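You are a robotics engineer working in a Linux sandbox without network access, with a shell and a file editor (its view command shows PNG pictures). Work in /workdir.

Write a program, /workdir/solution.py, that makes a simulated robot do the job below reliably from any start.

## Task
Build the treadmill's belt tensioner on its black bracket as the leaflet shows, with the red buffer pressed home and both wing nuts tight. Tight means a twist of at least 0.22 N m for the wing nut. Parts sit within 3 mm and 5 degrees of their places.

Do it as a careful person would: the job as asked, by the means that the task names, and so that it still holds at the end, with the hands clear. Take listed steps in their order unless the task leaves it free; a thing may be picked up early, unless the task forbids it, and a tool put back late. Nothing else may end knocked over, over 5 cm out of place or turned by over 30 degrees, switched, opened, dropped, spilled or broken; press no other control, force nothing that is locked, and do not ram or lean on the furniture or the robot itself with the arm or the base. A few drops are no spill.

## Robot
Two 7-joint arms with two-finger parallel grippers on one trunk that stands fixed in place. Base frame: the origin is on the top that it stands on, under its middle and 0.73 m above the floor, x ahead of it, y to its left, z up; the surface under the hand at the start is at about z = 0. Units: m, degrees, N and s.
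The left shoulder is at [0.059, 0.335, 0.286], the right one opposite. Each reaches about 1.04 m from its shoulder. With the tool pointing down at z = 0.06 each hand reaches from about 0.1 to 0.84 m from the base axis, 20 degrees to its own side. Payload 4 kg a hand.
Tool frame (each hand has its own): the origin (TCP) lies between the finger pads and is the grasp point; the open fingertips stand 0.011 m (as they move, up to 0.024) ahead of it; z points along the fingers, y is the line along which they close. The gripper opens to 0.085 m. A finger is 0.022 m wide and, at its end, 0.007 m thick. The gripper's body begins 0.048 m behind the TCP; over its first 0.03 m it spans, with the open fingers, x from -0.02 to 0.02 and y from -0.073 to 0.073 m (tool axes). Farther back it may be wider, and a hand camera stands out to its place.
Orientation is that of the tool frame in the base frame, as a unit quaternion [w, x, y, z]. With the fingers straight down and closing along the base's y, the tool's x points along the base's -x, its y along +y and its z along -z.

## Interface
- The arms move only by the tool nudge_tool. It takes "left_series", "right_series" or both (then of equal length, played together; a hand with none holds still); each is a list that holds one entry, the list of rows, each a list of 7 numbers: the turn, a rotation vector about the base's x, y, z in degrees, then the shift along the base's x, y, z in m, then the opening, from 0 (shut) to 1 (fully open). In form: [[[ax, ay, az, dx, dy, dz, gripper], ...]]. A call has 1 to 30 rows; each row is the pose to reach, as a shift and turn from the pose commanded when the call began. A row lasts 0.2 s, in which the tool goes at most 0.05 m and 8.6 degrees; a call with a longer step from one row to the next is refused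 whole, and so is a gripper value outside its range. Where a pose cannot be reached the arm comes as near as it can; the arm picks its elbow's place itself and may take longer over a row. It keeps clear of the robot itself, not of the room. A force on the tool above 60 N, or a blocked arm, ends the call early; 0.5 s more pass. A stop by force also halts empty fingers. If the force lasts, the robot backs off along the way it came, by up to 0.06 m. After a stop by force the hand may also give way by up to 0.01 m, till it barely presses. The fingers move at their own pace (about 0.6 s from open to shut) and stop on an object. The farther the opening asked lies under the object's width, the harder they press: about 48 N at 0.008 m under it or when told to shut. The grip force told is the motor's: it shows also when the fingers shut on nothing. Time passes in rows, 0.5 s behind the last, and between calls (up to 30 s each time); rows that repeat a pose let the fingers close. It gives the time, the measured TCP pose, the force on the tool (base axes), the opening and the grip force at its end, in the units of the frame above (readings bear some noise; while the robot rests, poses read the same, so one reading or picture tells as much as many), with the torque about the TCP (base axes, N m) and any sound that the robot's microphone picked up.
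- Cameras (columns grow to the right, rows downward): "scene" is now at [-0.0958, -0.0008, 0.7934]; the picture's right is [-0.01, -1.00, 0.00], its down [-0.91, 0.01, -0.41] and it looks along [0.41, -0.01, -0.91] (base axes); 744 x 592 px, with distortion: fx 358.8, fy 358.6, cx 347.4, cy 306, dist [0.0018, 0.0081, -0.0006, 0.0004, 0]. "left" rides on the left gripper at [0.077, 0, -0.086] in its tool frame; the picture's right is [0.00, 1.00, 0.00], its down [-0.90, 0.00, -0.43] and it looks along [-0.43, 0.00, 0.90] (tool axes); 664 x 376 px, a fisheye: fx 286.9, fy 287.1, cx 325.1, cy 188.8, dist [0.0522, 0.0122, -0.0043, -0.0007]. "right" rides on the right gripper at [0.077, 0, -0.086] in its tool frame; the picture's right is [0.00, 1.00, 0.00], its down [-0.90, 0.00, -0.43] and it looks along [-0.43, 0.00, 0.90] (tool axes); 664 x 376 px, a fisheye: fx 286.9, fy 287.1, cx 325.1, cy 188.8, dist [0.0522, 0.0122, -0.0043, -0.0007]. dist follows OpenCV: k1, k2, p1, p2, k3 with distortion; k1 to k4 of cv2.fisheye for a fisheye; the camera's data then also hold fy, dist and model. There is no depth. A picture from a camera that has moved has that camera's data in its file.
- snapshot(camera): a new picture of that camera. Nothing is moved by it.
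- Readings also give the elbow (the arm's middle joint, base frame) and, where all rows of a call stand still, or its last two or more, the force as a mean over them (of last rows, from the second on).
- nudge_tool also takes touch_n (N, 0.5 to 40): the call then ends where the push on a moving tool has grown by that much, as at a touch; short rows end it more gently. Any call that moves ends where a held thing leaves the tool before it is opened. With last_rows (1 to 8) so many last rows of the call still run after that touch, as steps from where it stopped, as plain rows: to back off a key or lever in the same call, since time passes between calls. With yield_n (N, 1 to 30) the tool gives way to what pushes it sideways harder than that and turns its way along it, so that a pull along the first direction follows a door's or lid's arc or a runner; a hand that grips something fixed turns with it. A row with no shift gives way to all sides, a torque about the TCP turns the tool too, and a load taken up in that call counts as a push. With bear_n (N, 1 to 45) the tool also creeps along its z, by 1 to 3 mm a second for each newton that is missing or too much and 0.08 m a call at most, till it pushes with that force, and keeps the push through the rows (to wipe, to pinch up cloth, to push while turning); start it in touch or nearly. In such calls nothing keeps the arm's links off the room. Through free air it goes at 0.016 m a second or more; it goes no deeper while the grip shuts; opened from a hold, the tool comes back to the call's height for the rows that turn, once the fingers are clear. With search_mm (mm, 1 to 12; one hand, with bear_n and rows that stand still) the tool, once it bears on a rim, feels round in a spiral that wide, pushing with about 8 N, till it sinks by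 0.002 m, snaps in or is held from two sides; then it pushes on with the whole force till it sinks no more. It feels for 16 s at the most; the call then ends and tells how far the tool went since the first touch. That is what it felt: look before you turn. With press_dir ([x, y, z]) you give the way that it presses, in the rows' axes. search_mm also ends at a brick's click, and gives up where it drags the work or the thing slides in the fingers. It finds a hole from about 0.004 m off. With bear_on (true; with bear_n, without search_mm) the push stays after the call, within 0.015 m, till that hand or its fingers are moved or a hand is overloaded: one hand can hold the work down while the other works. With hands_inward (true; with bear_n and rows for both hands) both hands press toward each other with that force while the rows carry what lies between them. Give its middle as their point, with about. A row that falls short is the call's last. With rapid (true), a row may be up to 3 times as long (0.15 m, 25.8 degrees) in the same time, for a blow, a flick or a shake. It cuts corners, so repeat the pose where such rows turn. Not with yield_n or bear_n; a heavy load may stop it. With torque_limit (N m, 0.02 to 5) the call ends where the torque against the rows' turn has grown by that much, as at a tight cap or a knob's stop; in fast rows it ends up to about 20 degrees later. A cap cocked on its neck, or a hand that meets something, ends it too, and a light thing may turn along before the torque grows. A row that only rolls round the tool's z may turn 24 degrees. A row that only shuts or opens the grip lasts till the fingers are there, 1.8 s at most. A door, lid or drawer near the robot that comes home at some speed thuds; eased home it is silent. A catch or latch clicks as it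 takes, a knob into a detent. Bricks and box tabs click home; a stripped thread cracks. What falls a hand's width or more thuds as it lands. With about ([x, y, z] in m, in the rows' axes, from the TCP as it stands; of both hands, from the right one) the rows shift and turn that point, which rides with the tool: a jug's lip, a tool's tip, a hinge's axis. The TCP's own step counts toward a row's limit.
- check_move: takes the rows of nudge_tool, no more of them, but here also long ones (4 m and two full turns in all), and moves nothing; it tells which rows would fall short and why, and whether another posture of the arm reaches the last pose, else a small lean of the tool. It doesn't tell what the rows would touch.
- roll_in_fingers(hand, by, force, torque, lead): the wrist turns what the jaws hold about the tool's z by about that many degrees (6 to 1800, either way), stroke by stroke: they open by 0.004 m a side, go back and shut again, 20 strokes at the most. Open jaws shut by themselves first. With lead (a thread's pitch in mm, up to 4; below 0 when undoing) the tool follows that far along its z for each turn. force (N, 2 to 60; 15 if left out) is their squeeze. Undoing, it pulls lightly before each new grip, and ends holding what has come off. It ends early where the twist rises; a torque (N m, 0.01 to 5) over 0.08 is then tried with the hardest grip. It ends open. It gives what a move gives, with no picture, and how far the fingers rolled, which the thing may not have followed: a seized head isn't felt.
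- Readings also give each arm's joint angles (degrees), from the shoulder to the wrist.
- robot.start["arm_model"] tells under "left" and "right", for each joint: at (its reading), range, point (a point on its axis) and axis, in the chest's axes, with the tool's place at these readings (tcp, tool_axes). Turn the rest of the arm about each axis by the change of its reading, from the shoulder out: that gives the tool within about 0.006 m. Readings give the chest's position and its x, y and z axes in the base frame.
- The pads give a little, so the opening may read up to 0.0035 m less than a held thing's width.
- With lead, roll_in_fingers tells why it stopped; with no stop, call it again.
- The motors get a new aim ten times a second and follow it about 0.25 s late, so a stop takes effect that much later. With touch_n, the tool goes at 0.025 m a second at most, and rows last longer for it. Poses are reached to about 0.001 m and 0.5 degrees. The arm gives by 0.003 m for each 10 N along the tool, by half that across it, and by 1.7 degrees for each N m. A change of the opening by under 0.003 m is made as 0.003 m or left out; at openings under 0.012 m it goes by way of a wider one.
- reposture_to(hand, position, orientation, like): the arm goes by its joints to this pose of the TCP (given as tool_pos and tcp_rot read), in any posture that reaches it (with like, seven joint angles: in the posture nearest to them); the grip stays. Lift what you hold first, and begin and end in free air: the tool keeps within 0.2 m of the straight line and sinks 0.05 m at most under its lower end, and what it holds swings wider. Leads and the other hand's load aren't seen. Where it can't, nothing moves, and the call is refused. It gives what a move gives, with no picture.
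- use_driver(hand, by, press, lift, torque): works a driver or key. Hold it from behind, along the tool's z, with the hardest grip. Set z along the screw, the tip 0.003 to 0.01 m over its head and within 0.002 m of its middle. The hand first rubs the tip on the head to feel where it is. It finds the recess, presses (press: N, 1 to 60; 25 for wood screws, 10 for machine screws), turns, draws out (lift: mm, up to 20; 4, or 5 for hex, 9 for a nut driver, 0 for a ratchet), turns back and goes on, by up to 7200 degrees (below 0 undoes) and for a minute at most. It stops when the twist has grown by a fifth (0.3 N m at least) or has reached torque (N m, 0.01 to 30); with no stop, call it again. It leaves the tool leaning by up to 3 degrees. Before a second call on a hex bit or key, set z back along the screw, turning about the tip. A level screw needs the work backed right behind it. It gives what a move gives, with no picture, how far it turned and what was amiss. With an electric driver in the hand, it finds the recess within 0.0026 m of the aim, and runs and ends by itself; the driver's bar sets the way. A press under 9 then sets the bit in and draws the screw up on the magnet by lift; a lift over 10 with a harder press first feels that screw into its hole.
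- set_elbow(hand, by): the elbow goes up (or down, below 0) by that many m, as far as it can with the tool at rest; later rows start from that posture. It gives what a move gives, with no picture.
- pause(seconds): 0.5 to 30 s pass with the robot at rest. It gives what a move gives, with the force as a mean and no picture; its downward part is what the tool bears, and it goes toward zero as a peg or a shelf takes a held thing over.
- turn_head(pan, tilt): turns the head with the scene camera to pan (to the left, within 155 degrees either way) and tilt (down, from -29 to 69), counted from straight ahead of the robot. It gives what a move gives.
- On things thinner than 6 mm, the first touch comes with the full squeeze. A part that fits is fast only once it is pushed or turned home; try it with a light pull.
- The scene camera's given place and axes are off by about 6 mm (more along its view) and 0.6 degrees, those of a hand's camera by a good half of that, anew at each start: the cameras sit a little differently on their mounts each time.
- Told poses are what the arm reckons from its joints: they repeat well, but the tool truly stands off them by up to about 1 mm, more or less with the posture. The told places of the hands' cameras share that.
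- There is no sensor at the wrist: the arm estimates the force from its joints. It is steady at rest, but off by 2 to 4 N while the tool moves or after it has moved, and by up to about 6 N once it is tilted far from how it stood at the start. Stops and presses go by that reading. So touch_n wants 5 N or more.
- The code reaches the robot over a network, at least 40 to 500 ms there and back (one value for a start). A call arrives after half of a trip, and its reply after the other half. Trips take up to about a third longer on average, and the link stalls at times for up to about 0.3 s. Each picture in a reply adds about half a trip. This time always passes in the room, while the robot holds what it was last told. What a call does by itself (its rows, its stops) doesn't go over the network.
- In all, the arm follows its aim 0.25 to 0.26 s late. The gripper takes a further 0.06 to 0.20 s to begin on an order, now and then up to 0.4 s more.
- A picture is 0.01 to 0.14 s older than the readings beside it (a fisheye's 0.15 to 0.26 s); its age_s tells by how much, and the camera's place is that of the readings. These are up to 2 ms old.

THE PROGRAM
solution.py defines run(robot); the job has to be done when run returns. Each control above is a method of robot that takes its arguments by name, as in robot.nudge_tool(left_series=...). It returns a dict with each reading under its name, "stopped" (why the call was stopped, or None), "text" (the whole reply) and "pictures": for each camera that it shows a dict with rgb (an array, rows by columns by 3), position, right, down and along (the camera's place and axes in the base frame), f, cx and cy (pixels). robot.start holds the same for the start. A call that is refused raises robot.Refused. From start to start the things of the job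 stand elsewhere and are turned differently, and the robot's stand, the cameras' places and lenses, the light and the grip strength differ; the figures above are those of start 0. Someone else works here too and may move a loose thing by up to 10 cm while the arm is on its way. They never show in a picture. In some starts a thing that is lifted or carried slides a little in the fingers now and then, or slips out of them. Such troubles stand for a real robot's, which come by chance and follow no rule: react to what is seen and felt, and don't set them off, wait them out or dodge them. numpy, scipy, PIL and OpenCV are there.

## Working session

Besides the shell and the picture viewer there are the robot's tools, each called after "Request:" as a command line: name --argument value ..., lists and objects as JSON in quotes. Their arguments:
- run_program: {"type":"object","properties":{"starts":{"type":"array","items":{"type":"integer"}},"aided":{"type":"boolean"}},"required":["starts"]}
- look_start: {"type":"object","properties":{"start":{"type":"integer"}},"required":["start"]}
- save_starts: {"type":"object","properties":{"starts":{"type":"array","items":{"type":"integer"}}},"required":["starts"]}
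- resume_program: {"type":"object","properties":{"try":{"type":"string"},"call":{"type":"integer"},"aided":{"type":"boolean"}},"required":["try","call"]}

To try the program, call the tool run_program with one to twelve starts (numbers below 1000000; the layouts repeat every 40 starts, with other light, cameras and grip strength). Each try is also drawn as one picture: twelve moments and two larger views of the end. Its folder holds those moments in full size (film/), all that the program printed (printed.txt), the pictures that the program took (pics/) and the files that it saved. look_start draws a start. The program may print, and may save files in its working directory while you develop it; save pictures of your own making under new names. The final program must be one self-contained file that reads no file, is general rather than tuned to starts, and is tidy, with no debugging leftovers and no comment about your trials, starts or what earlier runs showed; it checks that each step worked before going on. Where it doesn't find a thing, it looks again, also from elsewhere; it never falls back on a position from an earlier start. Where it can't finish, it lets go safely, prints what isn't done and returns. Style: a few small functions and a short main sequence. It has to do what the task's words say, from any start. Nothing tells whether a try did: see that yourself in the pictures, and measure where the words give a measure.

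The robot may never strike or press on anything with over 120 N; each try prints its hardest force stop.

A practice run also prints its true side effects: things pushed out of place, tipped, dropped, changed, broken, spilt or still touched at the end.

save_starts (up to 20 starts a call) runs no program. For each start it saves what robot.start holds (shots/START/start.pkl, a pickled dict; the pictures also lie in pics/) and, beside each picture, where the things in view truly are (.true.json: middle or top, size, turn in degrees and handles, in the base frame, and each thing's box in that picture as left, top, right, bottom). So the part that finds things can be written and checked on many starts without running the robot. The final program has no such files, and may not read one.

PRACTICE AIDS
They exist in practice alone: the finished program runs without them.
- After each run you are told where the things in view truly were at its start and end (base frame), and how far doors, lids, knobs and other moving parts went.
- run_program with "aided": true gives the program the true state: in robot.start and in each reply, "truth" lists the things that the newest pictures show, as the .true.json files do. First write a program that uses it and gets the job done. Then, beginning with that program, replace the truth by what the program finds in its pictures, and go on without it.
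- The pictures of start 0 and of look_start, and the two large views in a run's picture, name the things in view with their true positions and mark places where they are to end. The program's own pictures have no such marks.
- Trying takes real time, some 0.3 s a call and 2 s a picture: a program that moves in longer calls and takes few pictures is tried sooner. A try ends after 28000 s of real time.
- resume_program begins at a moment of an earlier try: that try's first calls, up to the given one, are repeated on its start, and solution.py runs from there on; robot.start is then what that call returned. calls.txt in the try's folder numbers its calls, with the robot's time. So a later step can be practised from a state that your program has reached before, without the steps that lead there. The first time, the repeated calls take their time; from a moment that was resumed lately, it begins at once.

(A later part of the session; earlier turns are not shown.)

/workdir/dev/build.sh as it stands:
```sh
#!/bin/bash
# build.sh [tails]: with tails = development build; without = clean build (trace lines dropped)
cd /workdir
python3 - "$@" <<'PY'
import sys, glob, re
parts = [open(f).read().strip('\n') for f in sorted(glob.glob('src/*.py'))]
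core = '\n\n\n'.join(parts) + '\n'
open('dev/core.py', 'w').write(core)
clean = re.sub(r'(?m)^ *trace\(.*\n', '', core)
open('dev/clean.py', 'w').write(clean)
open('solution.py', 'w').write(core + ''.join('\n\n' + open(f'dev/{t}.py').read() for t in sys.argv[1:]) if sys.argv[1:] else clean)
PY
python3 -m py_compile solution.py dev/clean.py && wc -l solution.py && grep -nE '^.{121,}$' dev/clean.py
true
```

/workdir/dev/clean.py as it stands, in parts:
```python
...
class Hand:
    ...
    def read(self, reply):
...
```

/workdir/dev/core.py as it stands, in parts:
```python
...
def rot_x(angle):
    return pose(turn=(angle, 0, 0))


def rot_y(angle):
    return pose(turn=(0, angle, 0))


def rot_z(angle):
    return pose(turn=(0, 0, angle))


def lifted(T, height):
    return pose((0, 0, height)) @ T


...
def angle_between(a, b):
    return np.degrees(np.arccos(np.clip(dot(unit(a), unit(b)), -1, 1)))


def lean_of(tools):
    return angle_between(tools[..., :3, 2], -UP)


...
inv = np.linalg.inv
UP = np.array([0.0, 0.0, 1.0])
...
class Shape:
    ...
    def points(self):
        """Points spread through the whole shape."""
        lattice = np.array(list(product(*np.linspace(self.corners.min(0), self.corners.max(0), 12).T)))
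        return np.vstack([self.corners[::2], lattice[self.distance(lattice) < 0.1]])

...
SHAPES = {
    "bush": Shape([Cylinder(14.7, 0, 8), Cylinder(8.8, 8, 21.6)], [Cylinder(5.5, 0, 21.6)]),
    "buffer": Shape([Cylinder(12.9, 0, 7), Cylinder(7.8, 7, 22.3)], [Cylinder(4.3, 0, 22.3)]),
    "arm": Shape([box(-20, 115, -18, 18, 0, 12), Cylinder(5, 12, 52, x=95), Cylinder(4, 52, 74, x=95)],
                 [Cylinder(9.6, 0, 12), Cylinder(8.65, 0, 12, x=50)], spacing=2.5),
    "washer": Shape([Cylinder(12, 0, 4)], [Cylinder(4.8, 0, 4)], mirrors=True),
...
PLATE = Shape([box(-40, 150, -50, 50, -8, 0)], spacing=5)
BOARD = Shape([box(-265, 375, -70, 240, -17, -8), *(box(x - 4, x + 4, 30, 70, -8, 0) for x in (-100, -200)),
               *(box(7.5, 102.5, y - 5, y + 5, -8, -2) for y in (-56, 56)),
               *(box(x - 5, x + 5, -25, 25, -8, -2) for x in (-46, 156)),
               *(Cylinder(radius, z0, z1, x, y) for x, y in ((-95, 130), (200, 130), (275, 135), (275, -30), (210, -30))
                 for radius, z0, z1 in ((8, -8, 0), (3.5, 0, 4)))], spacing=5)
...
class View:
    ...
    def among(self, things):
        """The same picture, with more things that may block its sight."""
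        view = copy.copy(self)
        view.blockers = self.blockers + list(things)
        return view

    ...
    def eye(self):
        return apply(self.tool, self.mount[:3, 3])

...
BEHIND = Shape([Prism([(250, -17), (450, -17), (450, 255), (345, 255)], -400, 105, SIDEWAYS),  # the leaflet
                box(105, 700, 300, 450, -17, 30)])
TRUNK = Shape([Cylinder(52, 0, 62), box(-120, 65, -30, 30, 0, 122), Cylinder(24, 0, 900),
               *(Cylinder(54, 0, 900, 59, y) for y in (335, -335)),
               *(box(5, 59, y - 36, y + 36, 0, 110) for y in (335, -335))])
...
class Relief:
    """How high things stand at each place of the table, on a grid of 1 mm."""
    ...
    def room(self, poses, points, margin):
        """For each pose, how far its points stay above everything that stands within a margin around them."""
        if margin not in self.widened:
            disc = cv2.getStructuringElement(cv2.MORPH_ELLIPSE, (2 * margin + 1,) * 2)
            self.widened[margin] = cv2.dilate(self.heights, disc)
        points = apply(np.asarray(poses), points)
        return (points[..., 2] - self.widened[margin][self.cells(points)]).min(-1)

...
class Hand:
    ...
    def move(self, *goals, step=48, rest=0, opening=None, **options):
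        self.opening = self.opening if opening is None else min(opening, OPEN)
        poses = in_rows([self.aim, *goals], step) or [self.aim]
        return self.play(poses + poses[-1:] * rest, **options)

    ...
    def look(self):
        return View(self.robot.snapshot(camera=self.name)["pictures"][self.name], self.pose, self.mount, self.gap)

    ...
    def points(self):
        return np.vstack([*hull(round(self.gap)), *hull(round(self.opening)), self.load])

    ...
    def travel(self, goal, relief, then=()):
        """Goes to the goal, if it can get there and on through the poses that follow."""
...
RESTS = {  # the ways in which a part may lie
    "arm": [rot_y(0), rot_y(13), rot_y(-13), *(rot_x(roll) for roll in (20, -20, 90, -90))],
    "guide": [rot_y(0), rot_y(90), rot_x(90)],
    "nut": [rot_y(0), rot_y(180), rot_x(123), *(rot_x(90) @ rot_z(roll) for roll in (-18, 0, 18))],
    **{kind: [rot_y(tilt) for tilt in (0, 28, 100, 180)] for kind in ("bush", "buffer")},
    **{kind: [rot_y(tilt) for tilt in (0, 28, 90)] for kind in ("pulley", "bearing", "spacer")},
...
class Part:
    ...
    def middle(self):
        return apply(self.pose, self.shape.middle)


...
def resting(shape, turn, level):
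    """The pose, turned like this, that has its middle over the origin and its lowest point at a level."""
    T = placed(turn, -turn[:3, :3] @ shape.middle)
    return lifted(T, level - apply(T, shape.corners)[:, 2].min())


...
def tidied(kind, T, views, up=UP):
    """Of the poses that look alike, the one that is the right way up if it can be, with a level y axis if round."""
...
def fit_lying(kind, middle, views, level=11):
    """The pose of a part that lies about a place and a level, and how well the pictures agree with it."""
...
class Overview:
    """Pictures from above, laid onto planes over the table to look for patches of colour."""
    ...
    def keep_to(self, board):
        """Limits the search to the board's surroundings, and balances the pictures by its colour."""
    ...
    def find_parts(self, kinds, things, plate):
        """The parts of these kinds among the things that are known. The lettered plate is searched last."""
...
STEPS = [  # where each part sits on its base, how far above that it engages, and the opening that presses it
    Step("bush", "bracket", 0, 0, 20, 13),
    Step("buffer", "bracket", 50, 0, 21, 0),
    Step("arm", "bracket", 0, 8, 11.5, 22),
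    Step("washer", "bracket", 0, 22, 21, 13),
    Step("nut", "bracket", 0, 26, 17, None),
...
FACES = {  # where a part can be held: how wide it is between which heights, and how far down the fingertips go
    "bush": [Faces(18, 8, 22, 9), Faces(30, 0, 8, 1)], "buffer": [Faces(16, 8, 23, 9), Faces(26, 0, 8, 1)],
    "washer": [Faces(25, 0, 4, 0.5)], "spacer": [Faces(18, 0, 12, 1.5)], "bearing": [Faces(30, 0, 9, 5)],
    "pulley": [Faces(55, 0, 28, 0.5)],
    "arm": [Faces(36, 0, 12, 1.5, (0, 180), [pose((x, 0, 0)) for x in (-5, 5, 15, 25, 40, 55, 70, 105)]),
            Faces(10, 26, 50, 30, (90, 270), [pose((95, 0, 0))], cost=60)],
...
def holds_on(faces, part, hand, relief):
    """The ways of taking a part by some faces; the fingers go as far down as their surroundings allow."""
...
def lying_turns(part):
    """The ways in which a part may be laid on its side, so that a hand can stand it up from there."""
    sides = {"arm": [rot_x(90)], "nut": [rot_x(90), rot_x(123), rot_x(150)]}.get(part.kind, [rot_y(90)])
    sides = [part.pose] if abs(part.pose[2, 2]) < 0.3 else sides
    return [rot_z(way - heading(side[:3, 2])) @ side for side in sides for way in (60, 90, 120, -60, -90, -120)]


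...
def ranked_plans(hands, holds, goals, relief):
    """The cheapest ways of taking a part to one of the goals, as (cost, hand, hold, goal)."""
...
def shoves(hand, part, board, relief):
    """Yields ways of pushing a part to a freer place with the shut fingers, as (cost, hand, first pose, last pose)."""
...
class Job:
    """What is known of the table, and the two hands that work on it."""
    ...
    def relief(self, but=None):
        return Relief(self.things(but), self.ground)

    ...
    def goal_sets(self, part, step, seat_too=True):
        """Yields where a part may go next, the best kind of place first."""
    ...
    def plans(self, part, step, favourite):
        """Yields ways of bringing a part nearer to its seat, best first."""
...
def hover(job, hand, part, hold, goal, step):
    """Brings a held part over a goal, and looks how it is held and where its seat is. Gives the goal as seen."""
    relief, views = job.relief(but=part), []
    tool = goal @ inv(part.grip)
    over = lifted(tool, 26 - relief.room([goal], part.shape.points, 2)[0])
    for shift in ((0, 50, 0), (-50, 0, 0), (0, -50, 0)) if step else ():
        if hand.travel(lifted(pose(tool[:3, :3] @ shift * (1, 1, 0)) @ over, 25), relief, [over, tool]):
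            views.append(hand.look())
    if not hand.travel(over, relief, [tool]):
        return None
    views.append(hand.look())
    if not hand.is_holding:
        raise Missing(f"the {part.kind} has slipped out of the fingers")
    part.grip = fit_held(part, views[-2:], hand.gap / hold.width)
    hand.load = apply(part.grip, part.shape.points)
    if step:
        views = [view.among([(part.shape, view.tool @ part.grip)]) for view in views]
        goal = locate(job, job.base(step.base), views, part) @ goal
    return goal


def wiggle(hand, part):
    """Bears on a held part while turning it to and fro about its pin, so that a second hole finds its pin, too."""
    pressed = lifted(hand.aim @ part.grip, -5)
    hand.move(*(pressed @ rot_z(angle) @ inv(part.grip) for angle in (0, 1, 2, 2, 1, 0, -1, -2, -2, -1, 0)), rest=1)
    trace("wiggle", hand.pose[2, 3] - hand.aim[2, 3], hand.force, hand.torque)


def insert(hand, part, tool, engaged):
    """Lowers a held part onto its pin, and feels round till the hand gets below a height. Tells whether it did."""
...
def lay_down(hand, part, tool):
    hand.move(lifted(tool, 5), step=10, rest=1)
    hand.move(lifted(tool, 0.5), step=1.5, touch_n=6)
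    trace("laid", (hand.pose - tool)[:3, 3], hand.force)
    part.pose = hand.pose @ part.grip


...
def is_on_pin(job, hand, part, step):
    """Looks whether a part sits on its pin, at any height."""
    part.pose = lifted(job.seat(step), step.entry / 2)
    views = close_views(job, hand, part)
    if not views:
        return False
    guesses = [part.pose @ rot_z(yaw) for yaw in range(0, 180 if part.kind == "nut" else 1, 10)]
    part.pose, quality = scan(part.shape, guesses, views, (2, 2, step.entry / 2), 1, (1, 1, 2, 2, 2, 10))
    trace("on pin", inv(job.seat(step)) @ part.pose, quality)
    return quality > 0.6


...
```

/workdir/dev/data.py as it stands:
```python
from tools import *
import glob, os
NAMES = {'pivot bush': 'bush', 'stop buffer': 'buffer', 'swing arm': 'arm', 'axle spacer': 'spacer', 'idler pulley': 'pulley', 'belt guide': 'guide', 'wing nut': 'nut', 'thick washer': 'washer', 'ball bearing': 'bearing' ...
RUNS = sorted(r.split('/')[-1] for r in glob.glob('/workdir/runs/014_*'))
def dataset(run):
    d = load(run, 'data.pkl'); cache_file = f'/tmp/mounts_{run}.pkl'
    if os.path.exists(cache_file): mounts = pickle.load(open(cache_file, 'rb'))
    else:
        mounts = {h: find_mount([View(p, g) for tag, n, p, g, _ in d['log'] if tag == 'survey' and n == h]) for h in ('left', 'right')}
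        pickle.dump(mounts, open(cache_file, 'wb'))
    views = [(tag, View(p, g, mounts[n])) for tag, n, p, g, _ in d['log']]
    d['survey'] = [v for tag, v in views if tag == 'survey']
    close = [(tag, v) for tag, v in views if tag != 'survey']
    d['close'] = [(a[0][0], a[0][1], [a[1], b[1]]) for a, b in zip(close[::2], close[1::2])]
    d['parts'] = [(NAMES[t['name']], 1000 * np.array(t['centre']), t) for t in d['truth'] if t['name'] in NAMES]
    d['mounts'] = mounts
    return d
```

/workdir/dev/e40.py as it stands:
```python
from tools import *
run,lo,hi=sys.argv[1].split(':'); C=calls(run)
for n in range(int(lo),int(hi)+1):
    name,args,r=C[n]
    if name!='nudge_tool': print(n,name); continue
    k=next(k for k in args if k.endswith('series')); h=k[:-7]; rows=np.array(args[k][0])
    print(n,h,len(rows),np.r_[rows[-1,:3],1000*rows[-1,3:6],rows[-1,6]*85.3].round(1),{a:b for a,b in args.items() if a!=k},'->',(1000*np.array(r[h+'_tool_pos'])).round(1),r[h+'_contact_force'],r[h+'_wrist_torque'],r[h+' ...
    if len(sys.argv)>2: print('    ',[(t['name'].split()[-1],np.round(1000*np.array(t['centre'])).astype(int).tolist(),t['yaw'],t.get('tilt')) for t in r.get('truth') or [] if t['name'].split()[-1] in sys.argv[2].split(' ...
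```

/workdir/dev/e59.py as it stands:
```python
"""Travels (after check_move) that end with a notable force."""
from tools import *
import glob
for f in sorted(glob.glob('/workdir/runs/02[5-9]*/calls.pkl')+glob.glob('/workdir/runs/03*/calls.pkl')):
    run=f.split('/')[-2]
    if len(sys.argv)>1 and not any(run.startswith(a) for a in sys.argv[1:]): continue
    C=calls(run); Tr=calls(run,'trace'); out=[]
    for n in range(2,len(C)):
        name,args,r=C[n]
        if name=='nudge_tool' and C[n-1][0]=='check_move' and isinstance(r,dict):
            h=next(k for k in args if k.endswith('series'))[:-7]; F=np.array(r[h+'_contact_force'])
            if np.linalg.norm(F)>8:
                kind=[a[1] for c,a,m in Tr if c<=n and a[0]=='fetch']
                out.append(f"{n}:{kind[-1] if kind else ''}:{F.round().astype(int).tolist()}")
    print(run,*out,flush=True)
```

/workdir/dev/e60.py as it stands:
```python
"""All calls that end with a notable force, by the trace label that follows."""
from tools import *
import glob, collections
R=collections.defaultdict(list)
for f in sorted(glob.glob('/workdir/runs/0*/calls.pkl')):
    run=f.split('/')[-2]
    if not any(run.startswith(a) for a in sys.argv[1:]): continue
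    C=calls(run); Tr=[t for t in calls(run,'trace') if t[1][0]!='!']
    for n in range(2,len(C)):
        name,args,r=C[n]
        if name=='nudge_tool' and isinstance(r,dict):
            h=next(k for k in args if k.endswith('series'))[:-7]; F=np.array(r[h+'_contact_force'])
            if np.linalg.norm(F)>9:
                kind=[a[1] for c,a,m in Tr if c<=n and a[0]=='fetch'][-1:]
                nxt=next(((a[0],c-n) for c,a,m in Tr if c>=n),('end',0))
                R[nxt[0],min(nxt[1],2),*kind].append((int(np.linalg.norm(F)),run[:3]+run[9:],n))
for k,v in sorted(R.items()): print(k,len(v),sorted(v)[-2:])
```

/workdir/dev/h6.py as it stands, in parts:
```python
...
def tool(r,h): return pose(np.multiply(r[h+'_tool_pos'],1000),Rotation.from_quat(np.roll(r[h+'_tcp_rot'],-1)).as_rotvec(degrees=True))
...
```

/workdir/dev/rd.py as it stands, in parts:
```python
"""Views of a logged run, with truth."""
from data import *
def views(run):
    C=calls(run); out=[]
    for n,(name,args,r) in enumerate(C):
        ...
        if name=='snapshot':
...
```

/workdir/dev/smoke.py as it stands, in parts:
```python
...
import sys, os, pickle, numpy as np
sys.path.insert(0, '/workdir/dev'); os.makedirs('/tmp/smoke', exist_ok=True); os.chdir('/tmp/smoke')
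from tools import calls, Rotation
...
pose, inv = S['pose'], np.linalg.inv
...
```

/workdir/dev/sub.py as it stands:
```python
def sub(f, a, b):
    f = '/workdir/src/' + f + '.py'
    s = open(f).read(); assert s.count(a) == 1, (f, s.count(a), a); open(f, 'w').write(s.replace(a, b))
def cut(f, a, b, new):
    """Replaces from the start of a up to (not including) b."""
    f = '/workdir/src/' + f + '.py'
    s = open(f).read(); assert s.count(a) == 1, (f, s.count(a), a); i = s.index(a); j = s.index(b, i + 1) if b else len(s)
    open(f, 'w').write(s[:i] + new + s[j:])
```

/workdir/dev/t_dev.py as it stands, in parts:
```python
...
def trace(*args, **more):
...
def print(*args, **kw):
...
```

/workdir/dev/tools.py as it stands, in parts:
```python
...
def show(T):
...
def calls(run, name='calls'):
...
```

```bash
cd /workdir && cat > /tmp/p.py <<'EOF'
import sys; sys.path.insert(0,'/workdir/dev')
from sub import *
sub('l_place','''        if hand.travel(lifted(pose(tool[:3, :3] @ shift * (1, 1, 0)) @ over, 25), relief, [over, tool]):
            views.append(hand.look())
''','''        aside = pose(tool[:3, :3] @ shift * (1, 1, 0)) @ over
        rise = max(25, 16 - relief.room([aside], hand.points(), 10)[0])
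        trace("aside", rise)
        if rise < 80 and hand.travel(lifted(aside, rise), relief, [over, tool]):
            views.append(hand.look())
''')
sub('l_place','hand.move(lifted(tool, 5), step=10, rest=1)','hand.move(lifted(tool, 10), step=10, rest=1)')
sub('l_place','return quality > 0.6','return quality > 0.55')
EOF
python3 /tmp/p.py; dev/build.sh t_log t_dev; export OMP_NUM_THREADS=1; dev/py smoke.py 63 | tail -3; grep aside /tmp/smoke/trace.txt | awk '{printf "%s ", $4}'; echo; dev/py smoke.py 77 | tail -3;  grep aside /tmp/smoke/trace.txt | awk '{printf "%s ", $4}'
```

```text
1719 solution.py
fitted 12
25 25 25 25 25 25 25 25 25 25 25 25 25 25 25 25 25 25 25 25 25 25 25 25 25 25 25 25 25 25 25 25 25 25 49.36 25 
fitted 12
25 25 25 25 25 25 25 25 25 25 25 25 25 25 25 25 25 25 25 25 25 25 25 25 25 25 25 25 25 25 25 25 25 25 49.33 25 
```

```bash
cd /workdir && cat dev/e45.py; export OMP_NUM_THREADS=1; dev/py e40.py 028_start313:810:822 guide | grep -A1 -E "^(810|818|821)" | cut -c1-200; dev/py e45.py 028_start313:881,883,1031,1033
```

```text
from tools import *
ims=[]
for a in sys.argv[1:]:
    run,ns=a.split(':'); C=calls(run); Tr=calls(run,'trace'); board=next(m['board'] for c,x,m in Tr if x[0]=='fetch')
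    for n in map(int,ns.split(',')):
        while C[n][0]!='snapshot': n-=1
        h=C[n][1]['camera']; v=View(C[n][2]['pictures'][h],85)
        im=np.ascontiguousarray((v.rgb[:,:,::-1]*255).astype(np.uint8))
        for shape,T in ((BEHIND,board),(TRUNK,np.eye(4))):
            for s in shape.solids:
                p=apply(T,s.edges(apply(inv(T),v.eye),8)[0]); 
                for u in v.project(p): cv2.circle(im,tuple(int(k) for k in u),1,(255,0,255),-1)
        cv2.putText(im,f'{run} {n} {h}',(3,14),0,.5,(0,255,255)); ims.append(im)
grid(ims,2)
810 left 6 [-0.  -0.   0.   0.   0.  78.  85.3] {} -> [252.1 -53.6 154.9] [2.2, -0.4, 0.2] [0.08, 0.42, -0.18] 0.0853 [27.9, 32.8, -49.5, 106.6, 30.8, 49.7, -0.5]  
     [('guide', [255, -51, 38], -90.0, 139)]
--
818 left 2 [0. 0. 0. 0. 0. 0. 0.] {} -> [252.5 -44.6 140.4] [-0.2, -0.1, 2.6] [-0.02, 0.01, -0.01] 0.0 [35.9, 32.3, -39.4, 105.5, 26.5, 50.8, -27.2]  
     [('guide', [255, -51, 38], -90.0, 139)]
--
821 left 2 [ 0.  0.  0.  0.  0.  0. 14.] {} -> [252.4 -45.1 102.2] [-0.7, -0.9, 1.9] [0.0, -0.13, -0.06] 0.0141 [37.7, 36.0, -37.2, 108.0, 30.7, 45.3, -30.9]  
     [('guide', [255, -51, 38], -90.0, 139)]
```

View /tmp/s.png

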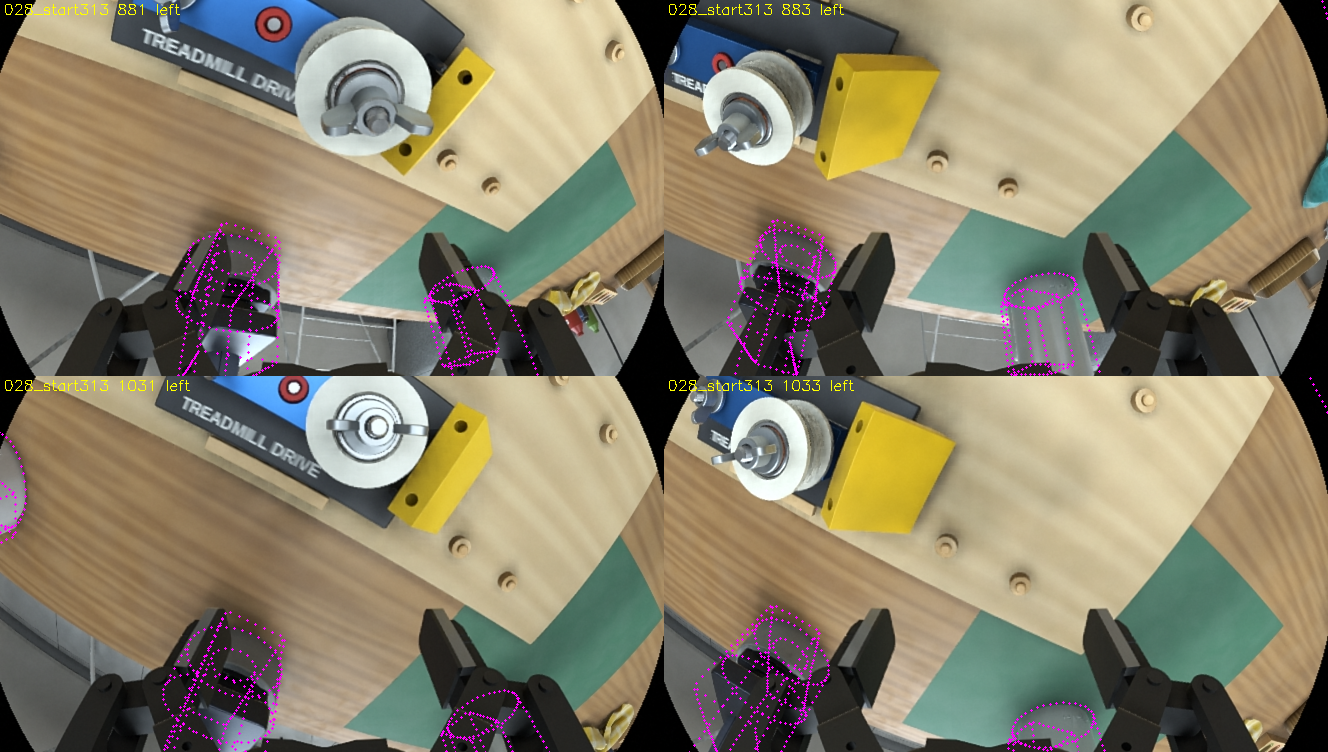

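```bash
cd /workdir && cat dev/st.py; cat > dev/e61.py <<'EOF'
"""Tilted guide: fits and plans with further rests."""
from rd import *
import core, time
run='028_start313'; Tr=calls(run,'trace'); V=views(run)
st=[m for c,a,m in Tr if a[0]=='fetch' and c<=900][-1]
class R: start=calls(run)[0][2]
job=Job(R); job.board=st['board']; job.fitted=[Part(a,T) for a,T in st['fitted']]
job.ground=Relief([(s,job.board) for s in (BOARD,PLATE,BEHIND)],job.ground)
for tilts in ((),(45,),(30,60),(22,45,68)):
    RESTS['guide'][:]=[rot_y(0),rot_y(90),rot_x(90),*map(rot_y,tilts)]
    for lo,hi in ((823,850),(851,878),(884,911),(912,939)):
        t=time.time(); o=Overview([v for v in V if lo<=v.n<=hi],lambda p:0); o.keep_to(job.board)
        P=o.find_parts(['guide'],[(TRUNK,np.eye(4)),*job.fitted],(PLATE,job.board))
        print(tilts,lo,[(p.middle.round(),round(angle_between(p.pose[:3,2],UP))) for p in P],round(time.time()-t,1))
    for lo,hi in ((879,883),(1029,1033),(1041,1045)):
        vs=[v.among(job.fitted) for v in V if lo<=v.n<=hi]
        T,q=fit_lying('guide',np.array([252.,-46,25]),vs,11); T=tidied('guide',T,vs); p=Part('guide',T)
        print('   close',lo,p.middle.round(),round(angle_between(T[:3,2],UP)),round(q,2))
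job.loose=[p]
for c,h,hold,goal in islice(job.plans(p,STEPS[-1],job.hands[1]),4):
    print(round(c),h.name,hold.width,'lean',lean_of(p.pose@inv(hold.grip)).round(),'then',lean_of(goal@inv(hold.grip)).round(),goal[:3,3].round(),round(angle_between(goal[:3,2],UP)))
EOF
export OMP_NUM_THREADS=1; dev/py e61.py
```

```text
"""Rebuilds the job as it stood at a fetch of a logged run."""
from tools import *
def state(run,n):
    Tr=calls(run,'trace'); C=calls(run)
    i=max(k for k,(c,a,m) in enumerate(Tr) if a[0]=='fetch' and c<=n); m=Tr[i][2]
    class R: start=C[0][2]
    job=Job(R); job.board=m['board']; job.ground=Relief([(s,job.board) for s in (BOARD,PLATE,BEHIND)],job.ground)
    job.fitted=[Part(k,T) for k,T in m['fitted']]; job.loose=[Part(k,T) for k,T in m['loose']]
    kind=Tr[i][1][1]; step=next(s for s in STEPS if s.kind==kind)
    a=next(a for c,a,_ in Tr[i:] if a[0]=='inspect')
    part=min((p for p in job.loose if p.kind==kind),key=lambda p:norm((p.pose-a[3])[:3,3])); part.pose=tidied(kind,a[4],[]) if kind!='guide' else a[4]
    return job,step,part
def picture(job,part,half=110,s=3,extra=()):
    h=job.relief().heights; x,y=(part.middle[:2]-Relief.corner).astype(int)
    im=cv2.applyColorMap(np.uint8(np.clip(np.sqrt(h[x-half:x+half,y-half:y+half])*28,0,255)),cv2.COLORMAP_TURBO)[::-1,::-1]
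    im=cv2.resize(im.copy(),None,fx=s,fy=s,interpolation=cv2.INTER_NEAREST)
    for p in extra: cv2.circle(im,(int((half-(p[1]-part.middle[1]))*s),int((half-(p[0]-part.middle[0]))*s)),1,(255,255,255),-1)
    return im
if __name__=='__main__':
    ims=[]
    for a in sys.argv[1:]:
        run,n=a.split(':'); job,step,part=state(run,int(n)); relief=job.relief()
        print(a,part.kind,show(part.pose))
        holds={h:[x for f in FACES[part.kind] for x in holds_on(f,part,h,relief)] for h in job.hands}
        print('  holds',{h.name:(len(holds[h]),sorted({(x.width,round(lean_of(part.pose@inv(x.grip)))) for x in holds[h]})[:6]) for h in holds})
        for goals in job.goal_sets(part,step):
            P=ranked_plans({h:0 for h in job.hands},holds,goals,job.relief(but=part))
            print('  ',len(goals.poses),len(P),[(round(c),h.name[0],round(lean_of(part.pose@inv(x.grip))),round(lean_of(g@inv(x.grip)))) for c,h,x,g in P[:3]],end=';')
        print(); im=picture(job,part,s=2); cv2.putText(im,a[9:],(3,15),0,.5,(255,255,255)); ims.append(im)
    grid(ims,4)
() 823 [] 1.9
() 851 [(array([251., -45.,  15.]), 79)] 2.0
() 884 [] 1.9
() 912 [] 2.0
   close 879 [265. -46.  13.] 83 0.42
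   close 1029 [253. -46.  12.] 85 0.56
   close 1041 [255. -48.   8.] 81 0.49
(45,) 823 [(array([254., -51.,  39.]), 41)] 2.3
(45,) 851 [(array([254., -50.,  38.]), 41)] 2.2
(45,) 884 [(array([255., -51.,  39.]), 41)] 2.2
(45,) 912 [(array([254., -50.,  39.]), 41)] 2.1
   close 879 [257. -51.  39.] 140 0.85
   close 1029 [256. -51.  38.] 139 0.88
   close 1041 [254. -50.  38.] 139 0.86
(30, 60) 823 [(array([254., -51.,  39.]), 41)] 2.5
(30, 60) 851 [(array([254., -50.,  38.]), 41)] 2.6
(30, 60) 884 [(array([255., -51.,  39.]), 41)] 2.6
(30, 60) 912 [(array([254., -50.,  39.]), 41)] 2.7
   close 879 [265. -46.  13.] 83 0.42
   close 1029 [253. -46.  12.] 85 0.56
   close 1041 [254. -50.  38.] 139 0.86
(22, 45, 68) 823 [(array([254., -51.,  39.]), 41)] 2.8
(22, 45, 68) 851 [(array([254., -50.,  38.]), 41)] 2.9
(22, 45, 68) 884 [(array([255., -51.,  39.]), 41)] 2.8
(22, 45, 68) 912 [(array([254., -50.,  39.]), 41)] 3.0
   close 879 [257. -51.  39.] 140 0.85
   close 1029 [256. -51.  38.] 139 0.88
   close 1041 [254. -50.  38.] 139 0.86
```

```bash
cd /workdir && cat > dev/e62.py <<'EOF'
"""Plans for a guide that leans on its pins."""
from rd import *
from st import picture
run='028_start313'; Tr=calls(run,'trace'); V=views(run)
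st=[m for c,a,m in Tr if a[0]=='fetch' and c<=900][-1]
class R: start=calls(run)[0][2]
job=Job(R); job.board=st['board']; job.fitted=[Part(a,T) for a,T in st['fitted']]
job.ground=Relief([(s,job.board) for s in (BOARD,PLATE,BEHIND)],job.ground)
RESTS['guide'][:]=[rot_y(0),rot_y(90),rot_x(90),rot_y(45)]
vs=[v.among(job.fitted) for v in V if 1029<=v.n<=1033]
T,q=fit_lying('guide',np.array([252.,-46,25]),vs,11); T=tidied('guide',T,vs); part=Part('guide',T); job.loose=[part]; step=STEPS[-1]; relief=job.relief()
pickle.dump(inv(job.board)@T,open('/tmp/lean.pkl','wb'))
print(show(inv(job.board)@T))
for f in FACES['guide']:
    for h in job.hands:
        H=holds_on(f,part,h,relief); print(f.width,f.low,h.name,len(H),sorted({round(lean_of(part.pose@inv(x.grip))) for x in H}))
holds={h:[x for f in FACES[part.kind] for x in holds_on(f,part,h,relief)] for h in job.hands}
for goals in job.goal_sets(part,step):
    P=ranked_plans({h:0 for h in job.hands},holds,goals,job.relief(but=part)); print(len(goals.poses),len(P))
W=[w for h in job.hands for w in shoves(h,part,job.board,job.relief(but=part)) if w[0]<np.inf]; print('shoves',len(W))
EOF
export OMP_NUM_THREADS=1; dev/py e62.py
```

```text
[135.82   2.73  44.74] tilt 139.0 az -0 yaw -0.3
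72 32 right 12 [9, 19]
72 32 left 17 [9, 19, 29, 39]
72 0 right 21 [1, 9, 11, 19]
72 0 left 31 [1, 9, 11, 19, 29, 39, 49]
18 32 right 0 []
18 32 left 0 []
62 -9 right 0 []
62 -9 left 0 []
10 0
1782 0
583 0
shoves 43
```

```bash
cd /workdir && cat > /tmp/p.py <<'EOF'
import sys; sys.path.insert(0,'/workdir/dev')
from sub import *
sub('h_find','''"guide": [rot_y(0), rot_y(90), rot_x(90)],''','''"guide": [rot_x(90), *(rot_y(tilt) for tilt in (0, 22, 45, 68, 90))],''')
sub('i_plan','''    sides = {"arm": [rot_x(90)], "nut": [rot_x(90), rot_x(123), rot_x(150)]}.get(part.kind, [rot_y(90)])
''','''    sides = {"arm": [rot_x(90)], "nut": [rot_x(90), rot_x(123), rot_x(150)],
             "guide": [rot_y(90), rot_y(-90)]}.get(part.kind, [rot_y(90)])
''')
EOF
python3 /tmp/p.py; dev/build.sh t_log t_dev; export OMP_NUM_THREADS=1; dev/py e62.py
cat > dev/e63.py <<'EOF'
"""Plans for guides that lean in various ways about the end of the bracket, in several layouts."""
from rd import *
import glob
for run in ['028_start313','028_start285','028_start290','027_start289','027_start302','027_start297'][int(sys.argv[1])::2]:
    Tr=calls(run,'trace'); st=[m for c,a,m in Tr if a[0]=='fetch' and a[1]=='guide'][0]
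    class R: start=calls(run)[0][2]
    job=Job(R); job.board=st['board']; job.fitted=[Part(a,T) for a,T in st['fitted']]
    job.ground=Relief([(s,job.board) for s in (BOARD,PLATE,BEHIND)],job.ground); out=[]
    for x,tilt,yaw in ((156,139,0),(156,-41,0),(165,110,10),(165,-70,-15),(156,-41,180),(156,139,180),(148,-20,0),(175,-80,30)):
        turn=rot_z(yaw%180 if yaw==180 else yaw)*0+rot_z(0 if yaw==180 else yaw)@rot_y(tilt)@rot_z(180*(yaw==180))
        part=Part('guide',job.board@pose((x,0,0))@resting(SHAPES['guide'],turn,-8)); job.loose=[part]
        P=list(islice(job.plans(part,STEPS[-1],job.hands[1]),1))
        out.append(f"{tilt}:"+(f"{P[0][0]:.0f}->{angle_between(P[0][3][:3,2],UP):.0f}" if P else 'NONE'))
    print(run,job.board[:2,3].round(),*out,flush=True)
EOF
(dev/py e63.py 0 & dev/py e63.py 1; wait)
```

```text
1720 solution.py
[135.82   2.73  44.74] tilt 139.0 az -0 yaw -0.3
72 32 right 12 [9, 19]
72 32 left 17 [9, 19, 29, 39]
72 0 right 21 [1, 9, 11, 19]
72 0 left 31 [1, 9, 11, 19, 29, 39, 49]
18 32 right 0 []
18 32 left 0 []
62 -9 right 0 []
62 -9 left 0 []
10 0
1782 0
1166 1
shoves 43
028_start285 [251. -45.] 139:342->90 -41:39->0 110:133->0 -70:95->0 -41:39->0 139:342->90 -20:19->0 -80:223->80
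028_start313 [253. 105.] 139:345->90 -41:36->0 110:287->90 -70:288->90 -41:36->0 139:345->90 -20:19->0 -80:223->80
027_start289 [201. -46.] 139:342->90 -41:38->0 110:288->90 -70:357->90 -41:38->0 139:342->90 -20:19->0 -80:223->80
028_start290 [200.  55.] 139:345->90 -41:36->0 110:287->90 -70:288->90 -41:36->0 139:345->90 -20:19->0 -80:223->80
027_start297 [251. 105.] 139:345->90 -41:35->0 110:287->90 -70:288->90 -41:35->0 139:345->90 -20:19->0 -80:223->80
027_start302 [251. -45.] 139:342->90 -41:40->0 110:133->0 -70:94->0 -41:40->0 139:342->90 -20:19->0 -80:223->80
```

```bash
cd /workdir && cat src/d_view.py; python3 - <<'EOF'
import ast,collections,re
s=open('/workdir/dev/clean.py').read(); t=ast.parse(s)
loads=collections.Counter(); stores=set()
for n in ast.walk(t):
    if isinstance(n,ast.Name):
        (loads.update([n.id]) if isinstance(n.ctx,ast.Load) else stores.add(n.id))
    elif isinstance(n,ast.Attribute):
        (loads.update([n.attr]) if isinstance(n.ctx,ast.Load) else stores.add(n.attr))
    elif isinstance(n,(ast.FunctionDef,ast.ClassDef)): stores.add(n.name)
    elif isinstance(n,ast.alias): stores.add(n.asname or n.name)
print('unused',sorted(x for x in stores if not loads[x]))
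for f in ast.walk(t):
    if isinstance(f,ast.FunctionDef):
        used={n.id for n in ast.walk(f) if isinstance(n,ast.Name) and isinstance(n.ctx,ast.Load)}
        un=[a.arg for a in f.args.args if a.arg not in used and a.arg!='self']+[n.id for n in ast.walk(f) if isinstance(n,ast.Name) and isinstance(n.ctx,ast.Store) and n.id not in used and n.id!='_']
        if un: print(f.name,un)
        if f.end_lineno-f.lineno>22: print('long',f.name,f.end_lineno-f.lineno+1)
print(len(s.splitlines()))
EOF
```

```text
# --------------------------------------------------------------------------------------------- pictures

MOUNT = pose((76.8, 0, -85.6), (0, -25.48, 0)) @ rot_z(90)
OPEN = 85.3


def fingertip(gap):
    """How far the fingertips stand ahead of the TCP."""
    return np.sqrt(57.1 ** 2 - (gap / 2 - 4.9) ** 2) - 32.7


def fingers(gap):
    """The shape of the fingers, as far as they are in their camera's way."""
    y, z = gap / 2, fingertip(gap)
    outlines = [(12, [(y - 0.5, z + 1), (y - 0.5, z - 38), (y + 9.5, z - 38), (y + 9.5, z + 1)]),
                (15, [(y + 4, z - 8), (y + 4, z - 58), (y + 34, z - 58), (y + 30, z - 44), (y + 14, z - 8)]),
                (21, [(y + 10, z - 37), (y + 1, z - 40), (5, -76), (60, -90), (y + 32, z - 50)])]
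    return Shape([Prism(outline, -half, half, rot_z(a) @ SIDEWAYS) for half, outline in outlines for a in (0, 180)])


class View:
    """A picture of a hand's fisheye camera, with that hand's pose and the things that may block its sight."""

    def __init__(self, picture, tool, mount, gap):
        self.tool, self.mount, self.blockers = tool, mount, [(fingers(gap), tool)]
        self.rgb = picture["rgb"].astype(np.float32) / 255
        self.balance = np.float32(0.7 / np.percentile(self.rgb.max(2), 80))
        self.focal = np.array([picture["f"], picture["fy"]])
        self.centre = np.array([picture["cx"], picture["cy"]]) - 0.5
        self.bend = np.r_[picture["dist"][::-1], 1]

    def from_hand(self):
        """The same picture, placed in the tool frame."""
        view = copy.copy(self)
        view.tool, view.blockers = np.eye(4), [(shape, inv(self.tool) @ T) for shape, T in self.blockers]
        return view

    def among(self, things):
        """The same picture, with more things that may block its sight."""
        view = copy.copy(self)
        view.blockers = self.blockers + list(things)
        return view

    @property
    def eye(self):
        return apply(self.tool, self.mount[:3, 3])

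    def project(self, points):
        p = (points - self.eye) @ (self.tool @ self.mount)[:3, :3]
        off = norm(p[..., :2]) + 1e-9
        angle = np.minimum(np.arctan2(off, p[..., 2]), 1.5)
        return p[..., :2] * (angle * np.polyval(self.bend, angle ** 2) / off)[..., None] * self.focal + self.centre

    def slopes(self, points):
        """By how many pixels each point moves for a mm along x, y and z."""
        return self.project(points[..., None, :] + np.eye(3)) - self.project(points)[..., None, :]

    def shows(self, points):
        pixels = self.project(points)
        seen = (pixels > 3).all(1) & (pixels < np.subtract(self.rgb.shape[1::-1], 4)).all(1)
        seen &= norm(pixels - self.centre) < 1.1 * self.focal[0]
        for shape, T in self.blockers:
            centre = apply(T, shape.middle) - self.eye
            behind = seen & (norm(np.cross(unit(points - self.eye), centre)) < shape.radius)
            if behind.any():
                seen[behind] = ~shape.hides(apply(inv(T), points[behind]), apply(inv(T), self.eye))
        return seen

    def colours(self, points):
        """The picture's colours where the points lie."""
        return cv2.remap(self.rgb, np.float32(self.project(points)[None]), None, cv2.INTER_LINEAR)[0]

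    def unblocked(self):
        """Which pixels show something other than the blockers."""
        mask = np.ones(self.rgb.shape[:2], np.uint8)
        for shape, T in self.blockers:
            for solid in shape.solids:
                cv2.fillConvexPoly(mask, cv2.convexHull(np.int32(self.project(apply(T, solid.corners)) + 0.5)), 0)
        return cv2.erode(mask, np.ones((3, 3)), borderValue=0)

    def outline(self, shape, T):
        """The edge points of a shape that should show, their pixels, and the normals to the edges there."""
        points, tangents = joined([shape.edges(apply(inv(T), self.eye))], T)
        seen = self.shows(points)
        pixels = self.project(points[seen])
        along = unit(self.project(points[seen] + 0.1 * tangents[seen]) - pixels)
        return points[seen], pixels, np.c_[-along[:, 1], along[:, 0]]

    def nearest_edges(self, pixels, normals, width):
        """How far along each normal the picture's best edge lies, and how clear it is (0 to 1)."""
        steps = np.arange(-int(2 * width) - 3, int(2 * width) + 4) / 2
        across, aside = pixels[:, None] + normals[:, None] * steps[:, None], normals[:, None, ::-1] * (-1, 1)
        profile = sum(cv2.remap(self.rgb, np.float32(across + k * aside), None, cv2.INTER_CUBIC) for k in (-1, 0, 1))
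        slope, steps = norm(profile[:, 4:] + profile[:, 3:-1] - profile[:, 1:-3] - profile[:, :-4]) / 6, steps[3:-3]
        before, here, after = slope[:, :-2], slope[:, 1:-1], slope[:, 2:]
        merit = np.sqrt(here) * (here >= np.maximum(before, after)) * np.exp(-(steps / width) ** 2)
        best = np.arange(len(pixels)), merit.argmax(1)
        fine = 0.25 * (before - after)[best] / np.minimum((before - 2 * here + after)[best], -1e-6)
        return steps[best[1]] + fine.clip(-0.5, 0.5), np.clip(here[best] / 0.1 - 0.2, 0, 1) * (merit[best] > 0)

    @cached_property
    def edge_maps(self):
        """For eight directions, how clear an edge across that direction each pixel is."""
        dx, dy = (cv2.Sobel(cv2.GaussianBlur(self.rgb, (0, 0), 0.7), -1, *order) / 4 for order in ((1, 0), (0, 1)))
        slopes = np.array([norm(dx * np.cos(a) + dy * np.sin(a)) for a in np.pi / 8 * np.arange(8)], np.float32)
        return np.maximum(slopes - 1.3 * np.roll(slopes, 4, 0) - 0.008, 0) / (slopes + 0.04)
unused ['_', '__init__', '__iter__', 'run', 'torque']
long press 25
long screw 27
edges ['eye']
edges ['eye']
1640
```

```bash
cd /workdir && sed -i '/self.torque = np.array/d' src/g_hand.py && sed -i 's/, hand.torque//' src/*.py && grep -n "torque" src/*.py; dev/build.sh t_log t_dev; export OMP_NUM_THREADS=1; (dev/py smoke.py 63 & dev/py smoke.py 77; wait) | tail -3; rm -rf bak/src_ctx11a; cp -r src bak/src_ctx11a
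```

```text
src/m_fasten.py:102:        stopped = hand.move(*goals, torque_limit=TWIST)
1719 solution.py
fitted 12
fitted 12
```

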